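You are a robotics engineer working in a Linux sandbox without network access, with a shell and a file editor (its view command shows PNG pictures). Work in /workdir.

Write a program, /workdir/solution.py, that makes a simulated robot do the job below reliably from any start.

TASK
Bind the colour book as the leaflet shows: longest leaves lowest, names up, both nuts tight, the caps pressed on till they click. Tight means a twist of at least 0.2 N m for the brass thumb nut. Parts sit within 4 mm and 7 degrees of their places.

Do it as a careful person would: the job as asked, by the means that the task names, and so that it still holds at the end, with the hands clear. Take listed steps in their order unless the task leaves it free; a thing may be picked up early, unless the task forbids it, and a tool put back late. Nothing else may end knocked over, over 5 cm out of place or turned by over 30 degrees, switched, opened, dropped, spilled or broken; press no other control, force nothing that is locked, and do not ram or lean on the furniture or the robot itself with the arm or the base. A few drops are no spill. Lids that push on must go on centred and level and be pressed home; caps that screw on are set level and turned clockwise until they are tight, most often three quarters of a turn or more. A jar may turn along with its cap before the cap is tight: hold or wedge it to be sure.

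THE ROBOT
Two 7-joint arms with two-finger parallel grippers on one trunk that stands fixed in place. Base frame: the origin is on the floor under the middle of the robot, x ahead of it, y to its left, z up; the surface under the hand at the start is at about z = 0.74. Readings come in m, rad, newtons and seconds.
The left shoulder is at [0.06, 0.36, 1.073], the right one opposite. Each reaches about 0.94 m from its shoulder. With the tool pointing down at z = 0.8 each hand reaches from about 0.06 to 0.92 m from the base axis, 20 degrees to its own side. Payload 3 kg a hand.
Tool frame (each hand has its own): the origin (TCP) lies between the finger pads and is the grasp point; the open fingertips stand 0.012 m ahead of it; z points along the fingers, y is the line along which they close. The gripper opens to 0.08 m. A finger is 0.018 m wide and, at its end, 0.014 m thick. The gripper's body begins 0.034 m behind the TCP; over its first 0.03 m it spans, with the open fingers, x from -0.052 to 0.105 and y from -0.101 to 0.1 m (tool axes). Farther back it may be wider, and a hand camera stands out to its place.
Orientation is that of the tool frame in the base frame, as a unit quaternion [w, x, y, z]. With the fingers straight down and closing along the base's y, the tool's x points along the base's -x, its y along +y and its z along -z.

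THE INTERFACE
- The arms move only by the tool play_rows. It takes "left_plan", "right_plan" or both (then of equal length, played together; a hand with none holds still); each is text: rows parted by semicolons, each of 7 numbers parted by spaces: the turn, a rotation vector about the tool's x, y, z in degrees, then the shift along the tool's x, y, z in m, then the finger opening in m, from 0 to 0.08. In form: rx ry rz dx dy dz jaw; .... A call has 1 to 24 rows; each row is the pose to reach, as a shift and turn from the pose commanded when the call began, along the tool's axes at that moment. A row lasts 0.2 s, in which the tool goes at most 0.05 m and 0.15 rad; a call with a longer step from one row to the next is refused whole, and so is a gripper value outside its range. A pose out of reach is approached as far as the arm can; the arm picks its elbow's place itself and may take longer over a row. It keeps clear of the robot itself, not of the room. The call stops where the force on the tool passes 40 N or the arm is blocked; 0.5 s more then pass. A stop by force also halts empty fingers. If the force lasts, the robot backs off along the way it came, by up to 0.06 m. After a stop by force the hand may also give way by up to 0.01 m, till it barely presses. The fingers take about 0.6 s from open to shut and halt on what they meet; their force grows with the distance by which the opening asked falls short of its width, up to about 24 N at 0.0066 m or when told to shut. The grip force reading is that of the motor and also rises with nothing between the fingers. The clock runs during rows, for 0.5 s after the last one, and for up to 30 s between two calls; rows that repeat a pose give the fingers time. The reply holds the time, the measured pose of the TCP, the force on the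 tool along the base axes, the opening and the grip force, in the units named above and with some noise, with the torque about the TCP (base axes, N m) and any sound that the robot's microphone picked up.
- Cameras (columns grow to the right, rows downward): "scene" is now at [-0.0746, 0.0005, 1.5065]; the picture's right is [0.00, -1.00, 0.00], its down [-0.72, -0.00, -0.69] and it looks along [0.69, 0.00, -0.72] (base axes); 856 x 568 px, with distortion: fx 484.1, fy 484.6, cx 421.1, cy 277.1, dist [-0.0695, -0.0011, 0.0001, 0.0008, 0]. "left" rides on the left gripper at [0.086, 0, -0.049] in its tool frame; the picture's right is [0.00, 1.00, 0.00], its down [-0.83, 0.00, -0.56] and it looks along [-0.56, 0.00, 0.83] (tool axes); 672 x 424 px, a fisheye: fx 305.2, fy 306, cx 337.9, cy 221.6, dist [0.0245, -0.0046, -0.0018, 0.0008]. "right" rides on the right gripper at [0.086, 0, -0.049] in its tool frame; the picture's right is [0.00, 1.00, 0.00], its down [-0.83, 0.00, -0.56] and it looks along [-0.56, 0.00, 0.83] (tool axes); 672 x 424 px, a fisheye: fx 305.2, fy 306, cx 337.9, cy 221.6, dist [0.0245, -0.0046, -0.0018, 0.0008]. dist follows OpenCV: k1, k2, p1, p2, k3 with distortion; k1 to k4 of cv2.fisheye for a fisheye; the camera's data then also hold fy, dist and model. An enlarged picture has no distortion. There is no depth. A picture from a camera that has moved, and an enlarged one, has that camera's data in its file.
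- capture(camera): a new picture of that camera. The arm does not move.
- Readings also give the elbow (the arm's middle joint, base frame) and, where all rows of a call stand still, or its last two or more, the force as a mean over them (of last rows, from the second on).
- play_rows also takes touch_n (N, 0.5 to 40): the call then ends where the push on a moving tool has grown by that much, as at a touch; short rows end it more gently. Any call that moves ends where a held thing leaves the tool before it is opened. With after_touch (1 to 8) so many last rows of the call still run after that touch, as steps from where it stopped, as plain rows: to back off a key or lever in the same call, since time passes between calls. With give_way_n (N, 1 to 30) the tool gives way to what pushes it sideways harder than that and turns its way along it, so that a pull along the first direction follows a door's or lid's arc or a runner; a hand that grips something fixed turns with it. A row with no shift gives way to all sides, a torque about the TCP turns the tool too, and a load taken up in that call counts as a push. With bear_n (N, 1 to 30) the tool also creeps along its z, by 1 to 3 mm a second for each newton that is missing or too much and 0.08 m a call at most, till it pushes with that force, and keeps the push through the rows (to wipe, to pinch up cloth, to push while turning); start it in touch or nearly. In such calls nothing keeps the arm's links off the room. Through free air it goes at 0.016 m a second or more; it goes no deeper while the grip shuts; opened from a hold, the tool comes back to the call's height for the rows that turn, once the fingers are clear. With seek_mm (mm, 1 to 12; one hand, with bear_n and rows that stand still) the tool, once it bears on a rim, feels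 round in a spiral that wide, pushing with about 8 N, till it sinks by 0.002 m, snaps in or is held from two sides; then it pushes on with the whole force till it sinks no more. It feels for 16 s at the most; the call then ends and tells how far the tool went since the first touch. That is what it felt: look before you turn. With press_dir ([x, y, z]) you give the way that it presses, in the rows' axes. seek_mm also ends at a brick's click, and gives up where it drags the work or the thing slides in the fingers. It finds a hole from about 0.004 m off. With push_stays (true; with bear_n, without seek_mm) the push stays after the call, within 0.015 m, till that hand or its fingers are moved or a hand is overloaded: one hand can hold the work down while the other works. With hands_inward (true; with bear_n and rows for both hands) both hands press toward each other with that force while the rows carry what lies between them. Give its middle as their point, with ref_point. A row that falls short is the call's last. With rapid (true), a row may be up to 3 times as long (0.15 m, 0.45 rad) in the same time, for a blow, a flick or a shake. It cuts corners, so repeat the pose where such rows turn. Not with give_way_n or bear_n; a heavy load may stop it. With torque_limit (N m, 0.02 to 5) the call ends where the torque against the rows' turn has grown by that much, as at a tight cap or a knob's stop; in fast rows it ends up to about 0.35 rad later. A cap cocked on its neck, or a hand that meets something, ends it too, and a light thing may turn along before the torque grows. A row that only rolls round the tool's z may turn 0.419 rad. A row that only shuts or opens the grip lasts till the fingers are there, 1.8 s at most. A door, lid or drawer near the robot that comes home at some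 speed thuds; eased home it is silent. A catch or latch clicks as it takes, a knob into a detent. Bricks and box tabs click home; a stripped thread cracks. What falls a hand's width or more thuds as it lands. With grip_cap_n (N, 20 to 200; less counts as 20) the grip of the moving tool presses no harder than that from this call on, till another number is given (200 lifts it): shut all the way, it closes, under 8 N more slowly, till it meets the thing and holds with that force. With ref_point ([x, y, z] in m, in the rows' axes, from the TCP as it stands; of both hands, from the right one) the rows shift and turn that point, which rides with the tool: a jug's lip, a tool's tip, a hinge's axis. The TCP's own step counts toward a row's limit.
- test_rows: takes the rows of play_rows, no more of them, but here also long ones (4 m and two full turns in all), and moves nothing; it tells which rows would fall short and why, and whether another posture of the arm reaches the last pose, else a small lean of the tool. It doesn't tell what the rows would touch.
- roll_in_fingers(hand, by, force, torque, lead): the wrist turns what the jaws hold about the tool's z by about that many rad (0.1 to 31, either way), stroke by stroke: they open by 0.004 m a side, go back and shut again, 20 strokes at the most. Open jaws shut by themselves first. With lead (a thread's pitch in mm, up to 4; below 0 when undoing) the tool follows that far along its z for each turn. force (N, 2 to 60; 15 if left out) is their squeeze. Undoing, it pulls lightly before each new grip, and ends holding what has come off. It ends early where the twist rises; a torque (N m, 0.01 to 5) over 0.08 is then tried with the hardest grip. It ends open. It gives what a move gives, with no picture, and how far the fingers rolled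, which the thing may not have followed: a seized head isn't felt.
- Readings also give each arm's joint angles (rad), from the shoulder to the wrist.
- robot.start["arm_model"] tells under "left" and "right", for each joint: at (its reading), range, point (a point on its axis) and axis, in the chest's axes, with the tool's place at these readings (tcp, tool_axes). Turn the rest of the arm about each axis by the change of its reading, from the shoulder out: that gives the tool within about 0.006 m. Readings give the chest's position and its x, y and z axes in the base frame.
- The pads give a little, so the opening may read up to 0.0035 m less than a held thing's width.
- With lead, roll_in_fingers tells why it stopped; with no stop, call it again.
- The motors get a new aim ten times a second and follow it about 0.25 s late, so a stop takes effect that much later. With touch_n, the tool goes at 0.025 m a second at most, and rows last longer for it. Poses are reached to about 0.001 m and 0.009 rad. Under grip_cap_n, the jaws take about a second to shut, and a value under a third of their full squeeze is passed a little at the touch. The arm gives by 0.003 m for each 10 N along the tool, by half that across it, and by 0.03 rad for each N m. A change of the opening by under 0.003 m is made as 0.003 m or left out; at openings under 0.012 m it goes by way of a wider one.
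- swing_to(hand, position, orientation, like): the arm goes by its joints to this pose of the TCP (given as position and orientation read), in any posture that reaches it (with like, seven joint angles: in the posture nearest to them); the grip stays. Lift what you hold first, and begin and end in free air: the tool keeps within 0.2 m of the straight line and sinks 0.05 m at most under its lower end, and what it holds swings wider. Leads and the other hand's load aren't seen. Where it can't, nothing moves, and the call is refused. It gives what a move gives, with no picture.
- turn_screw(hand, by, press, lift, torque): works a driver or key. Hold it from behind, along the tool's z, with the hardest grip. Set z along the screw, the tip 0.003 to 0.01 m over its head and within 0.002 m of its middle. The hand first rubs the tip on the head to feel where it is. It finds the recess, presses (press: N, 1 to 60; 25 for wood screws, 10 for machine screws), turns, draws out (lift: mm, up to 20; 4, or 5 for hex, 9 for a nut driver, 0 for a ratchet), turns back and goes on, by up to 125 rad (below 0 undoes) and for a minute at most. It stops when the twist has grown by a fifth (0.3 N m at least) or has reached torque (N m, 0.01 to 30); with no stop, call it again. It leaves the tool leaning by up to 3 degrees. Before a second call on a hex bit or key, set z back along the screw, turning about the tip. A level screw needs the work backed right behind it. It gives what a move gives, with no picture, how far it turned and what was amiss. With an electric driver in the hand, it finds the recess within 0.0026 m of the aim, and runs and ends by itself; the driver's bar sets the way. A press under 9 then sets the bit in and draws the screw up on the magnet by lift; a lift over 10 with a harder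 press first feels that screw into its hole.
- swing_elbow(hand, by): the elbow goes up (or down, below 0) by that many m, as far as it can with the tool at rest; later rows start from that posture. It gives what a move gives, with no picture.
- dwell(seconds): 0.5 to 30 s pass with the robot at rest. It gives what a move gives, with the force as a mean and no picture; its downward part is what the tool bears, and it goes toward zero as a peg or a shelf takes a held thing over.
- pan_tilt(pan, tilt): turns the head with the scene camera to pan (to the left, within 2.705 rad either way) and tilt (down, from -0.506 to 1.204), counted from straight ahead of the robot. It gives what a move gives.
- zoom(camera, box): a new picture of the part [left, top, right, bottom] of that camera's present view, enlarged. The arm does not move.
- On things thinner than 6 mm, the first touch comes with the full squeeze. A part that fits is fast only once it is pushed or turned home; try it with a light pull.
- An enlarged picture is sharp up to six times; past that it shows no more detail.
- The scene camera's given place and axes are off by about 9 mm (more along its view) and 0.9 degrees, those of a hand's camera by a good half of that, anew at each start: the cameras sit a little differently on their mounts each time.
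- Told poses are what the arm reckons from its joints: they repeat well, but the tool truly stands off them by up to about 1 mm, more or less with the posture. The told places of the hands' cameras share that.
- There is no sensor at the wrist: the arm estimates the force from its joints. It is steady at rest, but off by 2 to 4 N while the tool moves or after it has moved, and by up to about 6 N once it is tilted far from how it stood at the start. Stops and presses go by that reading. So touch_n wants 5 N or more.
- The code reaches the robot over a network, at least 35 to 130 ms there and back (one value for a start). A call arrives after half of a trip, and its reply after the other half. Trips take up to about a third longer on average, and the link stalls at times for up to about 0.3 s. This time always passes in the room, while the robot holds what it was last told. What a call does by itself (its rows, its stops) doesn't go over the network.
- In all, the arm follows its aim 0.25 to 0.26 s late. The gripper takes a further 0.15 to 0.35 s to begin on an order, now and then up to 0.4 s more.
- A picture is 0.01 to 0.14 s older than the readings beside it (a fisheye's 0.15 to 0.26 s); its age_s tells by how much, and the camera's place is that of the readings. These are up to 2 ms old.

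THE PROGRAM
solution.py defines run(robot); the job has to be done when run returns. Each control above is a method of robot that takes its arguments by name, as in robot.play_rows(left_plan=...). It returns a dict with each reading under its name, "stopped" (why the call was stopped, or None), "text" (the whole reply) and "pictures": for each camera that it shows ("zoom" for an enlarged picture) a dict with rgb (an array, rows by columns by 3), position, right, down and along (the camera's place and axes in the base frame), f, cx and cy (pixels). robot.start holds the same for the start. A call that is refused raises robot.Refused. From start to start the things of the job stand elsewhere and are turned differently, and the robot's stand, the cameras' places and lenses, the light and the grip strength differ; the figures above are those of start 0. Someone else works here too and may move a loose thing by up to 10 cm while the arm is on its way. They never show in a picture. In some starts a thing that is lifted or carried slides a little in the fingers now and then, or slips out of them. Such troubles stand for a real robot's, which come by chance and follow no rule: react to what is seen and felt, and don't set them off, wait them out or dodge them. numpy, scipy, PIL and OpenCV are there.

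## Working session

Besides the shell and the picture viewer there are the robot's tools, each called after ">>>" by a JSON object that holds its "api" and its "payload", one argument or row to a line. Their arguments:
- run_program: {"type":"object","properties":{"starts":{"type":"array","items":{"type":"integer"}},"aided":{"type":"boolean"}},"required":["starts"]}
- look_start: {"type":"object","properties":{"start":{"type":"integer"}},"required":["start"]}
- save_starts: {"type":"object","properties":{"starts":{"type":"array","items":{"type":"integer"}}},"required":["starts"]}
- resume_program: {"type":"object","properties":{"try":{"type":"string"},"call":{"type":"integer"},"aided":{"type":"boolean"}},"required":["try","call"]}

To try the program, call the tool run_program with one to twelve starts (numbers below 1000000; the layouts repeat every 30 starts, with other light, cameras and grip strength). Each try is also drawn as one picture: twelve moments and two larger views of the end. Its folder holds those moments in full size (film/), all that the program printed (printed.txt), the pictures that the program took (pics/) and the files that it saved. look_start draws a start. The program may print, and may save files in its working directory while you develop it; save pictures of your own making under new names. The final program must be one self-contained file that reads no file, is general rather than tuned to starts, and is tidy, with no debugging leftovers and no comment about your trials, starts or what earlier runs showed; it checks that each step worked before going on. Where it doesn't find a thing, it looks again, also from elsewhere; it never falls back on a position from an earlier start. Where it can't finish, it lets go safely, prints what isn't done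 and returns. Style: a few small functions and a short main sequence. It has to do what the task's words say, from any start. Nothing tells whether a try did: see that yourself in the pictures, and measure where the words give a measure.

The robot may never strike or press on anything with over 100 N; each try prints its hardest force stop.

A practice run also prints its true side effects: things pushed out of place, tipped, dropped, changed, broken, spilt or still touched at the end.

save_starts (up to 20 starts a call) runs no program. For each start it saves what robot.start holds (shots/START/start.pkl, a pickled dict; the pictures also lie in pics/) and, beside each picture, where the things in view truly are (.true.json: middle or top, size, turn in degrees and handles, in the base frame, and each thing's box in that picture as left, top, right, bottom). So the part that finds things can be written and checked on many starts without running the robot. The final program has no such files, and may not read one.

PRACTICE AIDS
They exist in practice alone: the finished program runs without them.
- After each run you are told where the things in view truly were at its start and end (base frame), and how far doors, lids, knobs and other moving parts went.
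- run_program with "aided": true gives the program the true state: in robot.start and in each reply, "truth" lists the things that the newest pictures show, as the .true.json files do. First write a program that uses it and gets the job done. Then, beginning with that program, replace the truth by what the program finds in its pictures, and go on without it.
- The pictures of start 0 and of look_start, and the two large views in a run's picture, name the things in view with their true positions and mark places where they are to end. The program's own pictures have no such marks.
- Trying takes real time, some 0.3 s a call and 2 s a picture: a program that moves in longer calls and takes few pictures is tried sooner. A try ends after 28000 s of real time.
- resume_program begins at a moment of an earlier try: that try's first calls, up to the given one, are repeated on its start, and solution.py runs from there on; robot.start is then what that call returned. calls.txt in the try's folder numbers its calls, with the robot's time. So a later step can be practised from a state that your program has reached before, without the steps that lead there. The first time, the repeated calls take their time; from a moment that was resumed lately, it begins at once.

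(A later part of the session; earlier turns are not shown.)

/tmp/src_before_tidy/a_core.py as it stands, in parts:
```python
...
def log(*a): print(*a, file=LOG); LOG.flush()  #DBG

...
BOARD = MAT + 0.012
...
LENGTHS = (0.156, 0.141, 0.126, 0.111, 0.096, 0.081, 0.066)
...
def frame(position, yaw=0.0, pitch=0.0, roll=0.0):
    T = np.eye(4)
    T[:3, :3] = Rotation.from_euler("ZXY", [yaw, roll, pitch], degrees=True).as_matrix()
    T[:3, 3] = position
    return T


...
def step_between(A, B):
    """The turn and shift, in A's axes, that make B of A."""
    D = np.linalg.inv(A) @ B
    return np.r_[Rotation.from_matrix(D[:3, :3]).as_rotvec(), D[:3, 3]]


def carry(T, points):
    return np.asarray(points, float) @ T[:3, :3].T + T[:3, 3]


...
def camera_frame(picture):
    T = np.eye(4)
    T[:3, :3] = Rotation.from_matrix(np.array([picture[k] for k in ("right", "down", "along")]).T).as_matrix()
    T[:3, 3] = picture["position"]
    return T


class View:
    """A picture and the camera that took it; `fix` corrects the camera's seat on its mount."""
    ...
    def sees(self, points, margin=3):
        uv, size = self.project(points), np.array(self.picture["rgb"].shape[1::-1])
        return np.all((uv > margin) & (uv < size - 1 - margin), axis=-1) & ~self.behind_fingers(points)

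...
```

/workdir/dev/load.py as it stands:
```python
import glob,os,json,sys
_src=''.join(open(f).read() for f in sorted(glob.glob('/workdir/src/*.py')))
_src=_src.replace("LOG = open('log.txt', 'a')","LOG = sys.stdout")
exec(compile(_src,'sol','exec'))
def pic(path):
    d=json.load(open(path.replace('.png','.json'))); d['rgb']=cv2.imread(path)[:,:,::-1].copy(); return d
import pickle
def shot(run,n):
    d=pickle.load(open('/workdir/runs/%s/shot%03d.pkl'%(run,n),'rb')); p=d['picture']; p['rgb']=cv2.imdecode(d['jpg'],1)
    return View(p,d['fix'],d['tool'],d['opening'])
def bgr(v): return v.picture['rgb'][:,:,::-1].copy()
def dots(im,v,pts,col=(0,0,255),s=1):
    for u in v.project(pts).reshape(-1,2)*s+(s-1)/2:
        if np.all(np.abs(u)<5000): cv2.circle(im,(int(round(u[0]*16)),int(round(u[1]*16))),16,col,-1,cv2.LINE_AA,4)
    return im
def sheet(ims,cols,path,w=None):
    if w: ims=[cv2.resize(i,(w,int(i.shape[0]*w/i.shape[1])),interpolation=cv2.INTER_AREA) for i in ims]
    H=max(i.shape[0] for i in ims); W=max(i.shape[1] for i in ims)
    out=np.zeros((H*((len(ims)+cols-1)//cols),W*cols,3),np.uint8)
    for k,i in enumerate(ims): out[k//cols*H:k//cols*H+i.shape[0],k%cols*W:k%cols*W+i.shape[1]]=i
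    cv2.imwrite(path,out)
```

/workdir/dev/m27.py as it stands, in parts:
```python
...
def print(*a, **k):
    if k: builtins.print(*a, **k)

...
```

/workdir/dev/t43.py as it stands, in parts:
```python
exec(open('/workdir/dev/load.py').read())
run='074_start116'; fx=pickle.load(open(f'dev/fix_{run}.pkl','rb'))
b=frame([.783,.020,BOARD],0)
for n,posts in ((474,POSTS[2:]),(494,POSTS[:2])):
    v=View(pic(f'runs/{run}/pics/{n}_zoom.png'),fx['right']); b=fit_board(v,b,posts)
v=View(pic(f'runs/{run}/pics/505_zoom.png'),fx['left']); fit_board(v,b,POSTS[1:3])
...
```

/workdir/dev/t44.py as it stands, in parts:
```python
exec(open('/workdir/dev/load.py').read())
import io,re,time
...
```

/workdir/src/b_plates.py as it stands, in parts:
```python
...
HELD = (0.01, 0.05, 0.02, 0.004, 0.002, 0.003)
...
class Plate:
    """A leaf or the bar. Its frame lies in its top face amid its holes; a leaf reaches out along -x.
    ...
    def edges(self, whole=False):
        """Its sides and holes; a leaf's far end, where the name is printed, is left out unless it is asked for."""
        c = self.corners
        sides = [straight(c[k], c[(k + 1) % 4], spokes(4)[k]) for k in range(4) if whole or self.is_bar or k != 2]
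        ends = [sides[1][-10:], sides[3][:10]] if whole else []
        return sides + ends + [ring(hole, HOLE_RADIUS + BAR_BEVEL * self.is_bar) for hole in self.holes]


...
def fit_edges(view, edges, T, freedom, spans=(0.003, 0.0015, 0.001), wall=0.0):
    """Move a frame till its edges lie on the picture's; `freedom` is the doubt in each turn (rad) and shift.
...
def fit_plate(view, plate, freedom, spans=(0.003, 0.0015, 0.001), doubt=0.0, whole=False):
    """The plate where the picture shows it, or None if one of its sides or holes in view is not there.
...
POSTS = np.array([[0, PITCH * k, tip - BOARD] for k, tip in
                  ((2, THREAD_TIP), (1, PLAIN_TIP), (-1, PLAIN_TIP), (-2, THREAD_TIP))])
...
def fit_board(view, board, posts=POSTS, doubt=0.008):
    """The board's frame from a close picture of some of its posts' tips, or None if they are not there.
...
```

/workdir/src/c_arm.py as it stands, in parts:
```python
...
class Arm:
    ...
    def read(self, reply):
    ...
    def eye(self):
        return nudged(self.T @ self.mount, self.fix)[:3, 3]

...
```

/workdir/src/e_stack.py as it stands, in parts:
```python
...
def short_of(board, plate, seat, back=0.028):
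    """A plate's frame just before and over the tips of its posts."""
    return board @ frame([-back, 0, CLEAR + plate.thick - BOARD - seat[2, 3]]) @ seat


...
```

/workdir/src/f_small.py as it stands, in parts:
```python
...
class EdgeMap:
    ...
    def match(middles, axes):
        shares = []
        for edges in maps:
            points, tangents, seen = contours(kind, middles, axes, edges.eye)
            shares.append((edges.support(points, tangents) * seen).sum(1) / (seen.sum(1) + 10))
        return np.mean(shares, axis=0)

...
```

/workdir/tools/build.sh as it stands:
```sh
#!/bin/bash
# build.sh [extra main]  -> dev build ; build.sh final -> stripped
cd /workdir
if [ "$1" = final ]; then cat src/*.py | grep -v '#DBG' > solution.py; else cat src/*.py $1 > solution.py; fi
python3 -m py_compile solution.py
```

View /tmp/a.png

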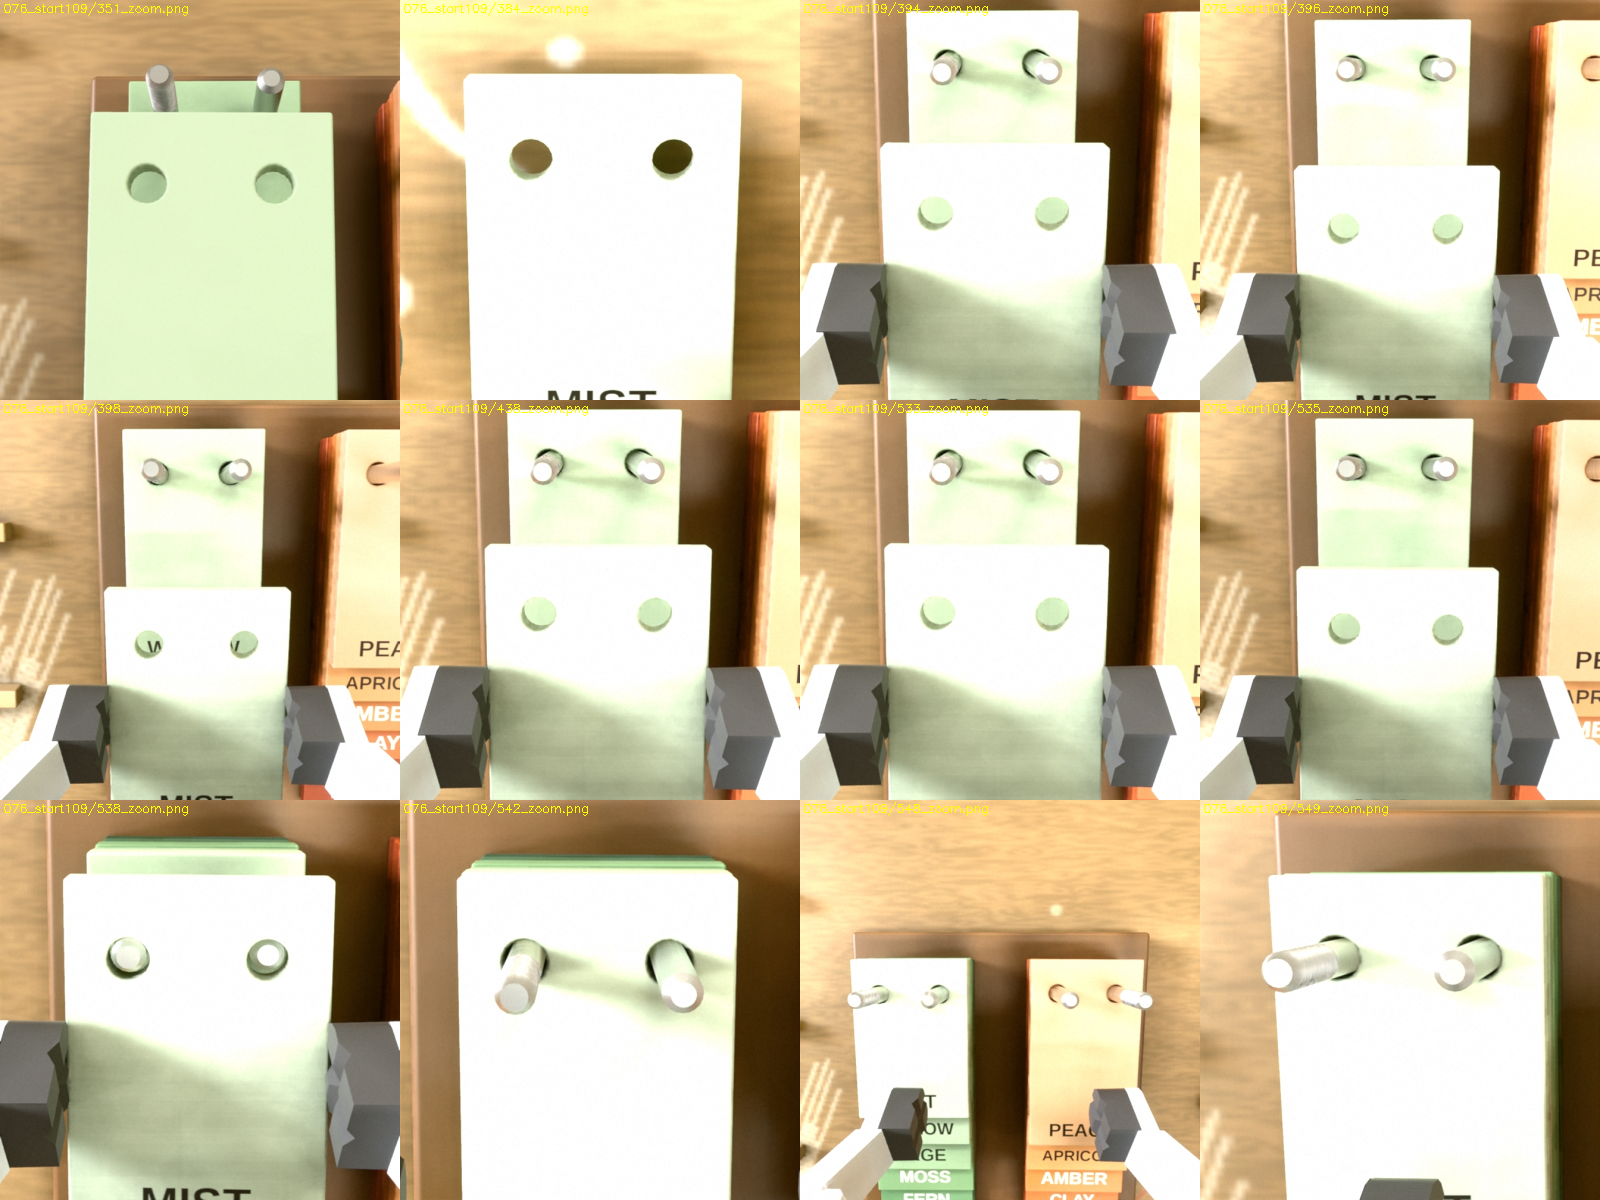

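```bash
cd /workdir && sed -n '/^def fit_plate/,/^def redness_of/p' src/b_plates.py; grep -n "doubt=" src/*.py | cut -c1-150; cat > dev/t45.py <<'P'
exec(open('/workdir/dev/load.py').read())
run='076_start109'; fix=pickle.load(open(f'dev/fix_{run}.pkl','rb'))['left']
M=np.eye(4); M[:3,:3]=Rotation.from_matrix(np.array([[0,1,0],[-.83,0,-.56],[-.56,0,.83]]).T).as_matrix(); M[:3,3]=[.086,0,-.049]
board=frame([.782,.020,BOARD],0); seat=frame([0,.036,.035]); plate=Plate(.066,None)
def shares(view,plate,spans):
    pieces=[p[view.sees(carry(plate.T,p[:,:3]),8)] for p in plate.edges()]; pieces=[p for p in pieces if len(p)>5]
    T,good=fit_edges(view,np.vstack(pieces),plate.T,HELD,spans,plate.thick)
    return np.round([q.mean() for q in np.split(good,np.cumsum([len(p) for p in pieces])[:-1])],2),(step_between(plate.T,T)*[57,57,57,1e3,1e3,1e3]).round(1)
for n,back in ((394,.028),(396,.036),(398,.044),(438,.028),(440,.036),(442,.044),(483,.028),(485,.036),(487,.044),(533,.028),(535,.036),(542,None),(549,None)):
    p=pic(f'runs/{run}/pics/{n}_zoom.png'); v=View(p,fix,camera_frame(p)@np.linalg.inv(M),.045)
    if back:
        b=fit_board(v,board,POSTS[:2]); g=Plate(.066,short_of(board,plate,seat,back))
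        print(n,b is not None,*shares(v,g,(0.005, 0.003, 0.0015, 0.001)))
    else: print(n,*shares(v,Plate(.066,board@seat),(0.003, 0.0015, 0.001)))
P
python3 dev/t45.py | grep -v -E "^(contrast|fit_board)"
```

```text
def fit_plate(view, plate, freedom, spans=(0.003, 0.0015, 0.001), doubt=0.0, whole=False):
    """The plate where the picture shows it, or None if one of its sides or holes in view is not there.

    With the benefit of the doubt less will do, and the bar, which mirrors what is round it, may have lost an edge."""
    pieces = [piece[view.sees(carry(plate.T, piece[:, :3]), 8)] for piece in plate.edges(whole)]
    pieces = [piece for piece in pieces if len(piece) > 5]
    if len(pieces) < (8 if whole else 5):
        return None
    T, good = fit_edges(view, np.vstack(pieces), plate.T, freedom, spans, plate.thick)
    shares = [part.mean() for part in np.split(good, np.cumsum([len(piece) for piece in pieces])[:-1])]
    plate.shares = np.round(shares, 2)  #DBG
    if sorted(shares)[plate.is_bar and doubt > 0] < 0.5 - doubt or np.mean(shares) < 0.8 - doubt:
        return None
    return Plate(plate.length, T, plate.redness, np.mean(shares))


def redness_of(view, leaf):
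src/b_plates.py:194:def fit_plate(view, plate, freedom, spans=(0.003, 0.0015, 0.001), doubt=0.0, whole=False):
src/b_plates.py:266:    return fit_plate(view, Plate(plate.length, T), LOOSE, (0.002, 0.001, 0.001), doubt=0.05, whole=True)
src/b_plates.py:298:def fit_board(view, board, posts=POSTS, doubt=0.008):
src/e_stack.py:86:    seen = fit_plate(arm.look(head_of(plate)), plate, LYING, (0.004, 0.002, 0.001), doubt=0.15)
src/e_stack.py:105:    seen = fit_plate(view, guess, HELD_CROSSWISE if plate.is_bar else HELD, (0.005, 0.003, 0.0015, 0.001), doubt=0.15)
src/e_stack.py:160:    seen = fit_plate(arm.look(head_of(guess)), guess, HELD, doubt=0.15)
394 True [0.36 0.71 0.91 0.81 1.  ] [-0.1 -0.8 -0.2  0.   0.5  1. ]
396 True [0.27 0.83 0.92 0.81 1.  ] [-0.2 -0.7 -0.2 -0.2  0.   0.3]
398 True [0.32 0.83 0.92 0.88 0.97] [-0.1 -1.1 -0.3 -0.   0.   0.6]
438 True [0.32 0.91 1.   0.94 1.  ] [-0.2  0.6 -0.3 -0.6  0.3 -1.2]
440 True [0.18 1.   1.   0.88 1.  ] [-0.2  1.5 -0.2  0.1 -0.3 -1.2]
442 True [0.18 1.   0.92 0.81 1.  ] [-0.2  2.  -0.1 -0.5 -0.3 -1.1]
483 True [0.27 1.   0.91 0.84 1.  ] [-0.1  0.9 -0.2 -1.4 -0.3 -1.6]
485 True [0.23 1.   0.79 0.88 1.  ] [-0.2  1.3 -0.2 -0.8 -0.7 -1.3]
487 True [0.18 0.9  0.79 0.81 1.  ] [-0.1  1.1 -0.1 -1.  -0.5 -0.9]
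533 True [0.27 1.   1.   0.91 1.  ] [-0.2  1.3 -0.2 -0.6  0.  -1.7]
535 True [0.91 1.   1.   1.   1.  ] [-0.2  1.5 -0.1 -0.5  0.  -1.8]
542 [0.18 0.97 1.   0.75 0.88] [-0.   0.3  0.3 -0.4  0.3  1.3]
549 [1.   0.93 1.   0.81 0.81] [-0.1 -0.6  0.1 -0.3 -0.4  0.9]
```

```bash
cd /workdir && python3 - <<'P'
p='src/b_plates.py'; s=open(p).read()
s=s.replace('''    With the benefit of the doubt less will do, and the bar, which mirrors what is round it, may have lost an edge."""''',
'''    With the benefit of the doubt less will do, and one edge may be lost: the bar mirrors what is round it, and a
    pale leaf over another may be washed out."""''')
s=s.replace('''    if sorted(shares)[plate.is_bar and doubt > 0] < 0.5 - doubt or np.mean(shares) < 0.8 - doubt:
''','''    lost = int(doubt > 0 and (plate.is_bar or (not whole and sorted(shares)[1] > 0.7)))
    if sorted(shares)[lost] < 0.5 - doubt or np.mean(shares) < 0.8 - doubt:
''')
open(p,'w').write(s)
P
sed -n 157,165p src/e_stack.py; grep -a -B3 "seated" runs/073_start21/log.txt | head -8 | cut -c1-150
cat > dev/t46.py <<'P'
exec(open('/workdir/dev/load.py').read())
import io,re
from multiprocessing import Pool
LOG=io.StringIO()
cases=[]
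for f in sorted(glob.glob('/workdir/runs/07[03]*/log.txt')):
    run=f.split('/')[-2]; n=B=None; k=0
    for l in open(f,errors='replace'):
        if m:=re.match(r'  shot (\d+)',l): n=int(m[1])
        if m:=re.match(r'fit_board \[(.*?)\] (\S+)',l): B=frame(np.array(m[1].split(),float),float(m[2]))
        if re.match(r'\s*seated',l): cases.append((run,n,B))
def one(c):
    run,n,B=c; v=shot(run,n); side=np.sign(carry(np.linalg.inv(B),v.T[:3,3])[1]); out=[]
    if abs(v.T[0,0])>.5: return None
    for k in range(7):
        g=Plate(LENGTHS[k],B@frame([0,side*.036,(k+1)*.005])); s=fit_plate(v,g,HELD,doubt=.15)
        ok=s is not None and abs(step_between(g.T,s.T)[5])<.003
        out.append((ok,ok and min(g.shares)>=.35))
    return run,n,[k for k in range(7) if out[k][0]],[k for k in range(7) if out[k][1]]
if __name__=='__main__':
    with Pool(2) as P: R=[r for r in P.map(one,cases,8) if r]
    print(len(R),'changed',sum(r[2]!=r[3] for r in R),'several(old)',sum(len(r[3])>1 for r in R),'several(new)',sum(len(r[2])>1 for r in R))
    for r in R:
        if r[2]!=r[3]: print(r)
P
OMP_NUM_THREADS=1 OPENBLAS_NUM_THREADS=1 timeout 550 python3 dev/t46.py | head -40
```

```text
def is_seated(arm, plate, seat):
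    """Whether the hand's camera sees a plate lie flat on its seat, and not just the leaf below it."""
    guess = Plate(plate.length, arm.board @ seat)
    seen = fit_plate(arm.look(head_of(guess)), guess, HELD, doubt=0.15)
    log('   seated', seen and step_between(guess.T, seen.T) * [57, 57, 57, 1e3, 1e3, 1e3], guess.shares)  #DBG
    return seen is not None and -(0.007 if plate.is_bar else 0.003) < step_between(guess.T, seen.T)[5] < 0.003


def stray_grips(plate):
    l 2 err [0.  0.1 0.1] 0.1 0.0 at [0.7844 0.0557 0.7777] 0 26 0.1 f [0.2 0.7 0.8] w 0.0521 0.1 j [ 0.4  1.   0.   1.4 -0.5  0.4 -2.3] 135.5   
    l 5 err [ 0.  -0.1 -0.4] 0.1 0.0 at [0.7844 0.0555 0.8406] 0 26 0.1 f [-0.6  1.4 -1.2] w 0.0521 0.1 j [ 0.3  0.9  0.1  1.5 -0.5  0.4 -2.3] 137.2  
  shot 26
   seated [-0.0059 -1.1757  0.427   0.2565  0.3711 -0.9633] [1.   1.   0.96 0.84 0.84]
--
    r 2 err [ 0.5 -0.3 -0. ] 0.1 0.1 at [ 0.7838 -0.0165  0.7779] 1 26 -0.2 f [ 0.3 -1.6  0.7] w 0.0521 0.1 j [ 0.5  1.1 -0.1  1.3 -0.4  0.4 -2.3] 169
    r 5 err [ 0.1 -0.1  0.1] 0.1 0.1 at [ 0.7834 -0.0163  0.8411] 1 26 -0.2 f [-0.1 -2.  -1.2] w 0.0521 0.1 j [ 0.5  0.9 -0.   1.4 -0.4  0.5 -2.4] 171
  shot 30
339 changed 0 several(old) 0 several(new) 0
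```

```bash
cd /workdir && tools/build.sh final && awk 'length>120' solution.py; grep -c DBG solution.py; diff dev/final_076.py solution.py; cp solution.py dev/final_077.py; ls runs | sed 's/.*start//' | sort -nu | tr '\n' ' '
```

```text
0
385c385,386
<     With the benefit of the doubt less will do, and the bar, which mirrors what is round it, may have lost an edge."""
---
>     With the benefit of the doubt less will do, and one edge may be lost: the bar mirrors what is round it, and a
>     pale leaf over another may be washed out."""
392c393,394
<     if sorted(shares)[plate.is_bar and doubt > 0] < 0.5 - doubt or np.mean(shares) < 0.8 - doubt:
---
>     lost = int(doubt > 0 and (plate.is_bar or (not whole and sorted(shares)[1] > 0.7)))
>     if sorted(shares)[lost] < 0.5 - doubt or np.mean(shares) < 0.8 - doubt:
0 1 2 3 4 5 10 11 12 13 18 20 21 22 23 24 25 26 27 28 29 30 31 32 33 34 35 36 37 38 39 40 41 42 43 44 45 46 47 48 49 50 51 53 54 55 57 59 62 63 64 66 67 68 69 70 71 72 73 74 75 76 78 79 80 81 84 85 87 92 94 95 97 101 103 105 108 109 111 112 116 118 119 122 123 138 146 
```

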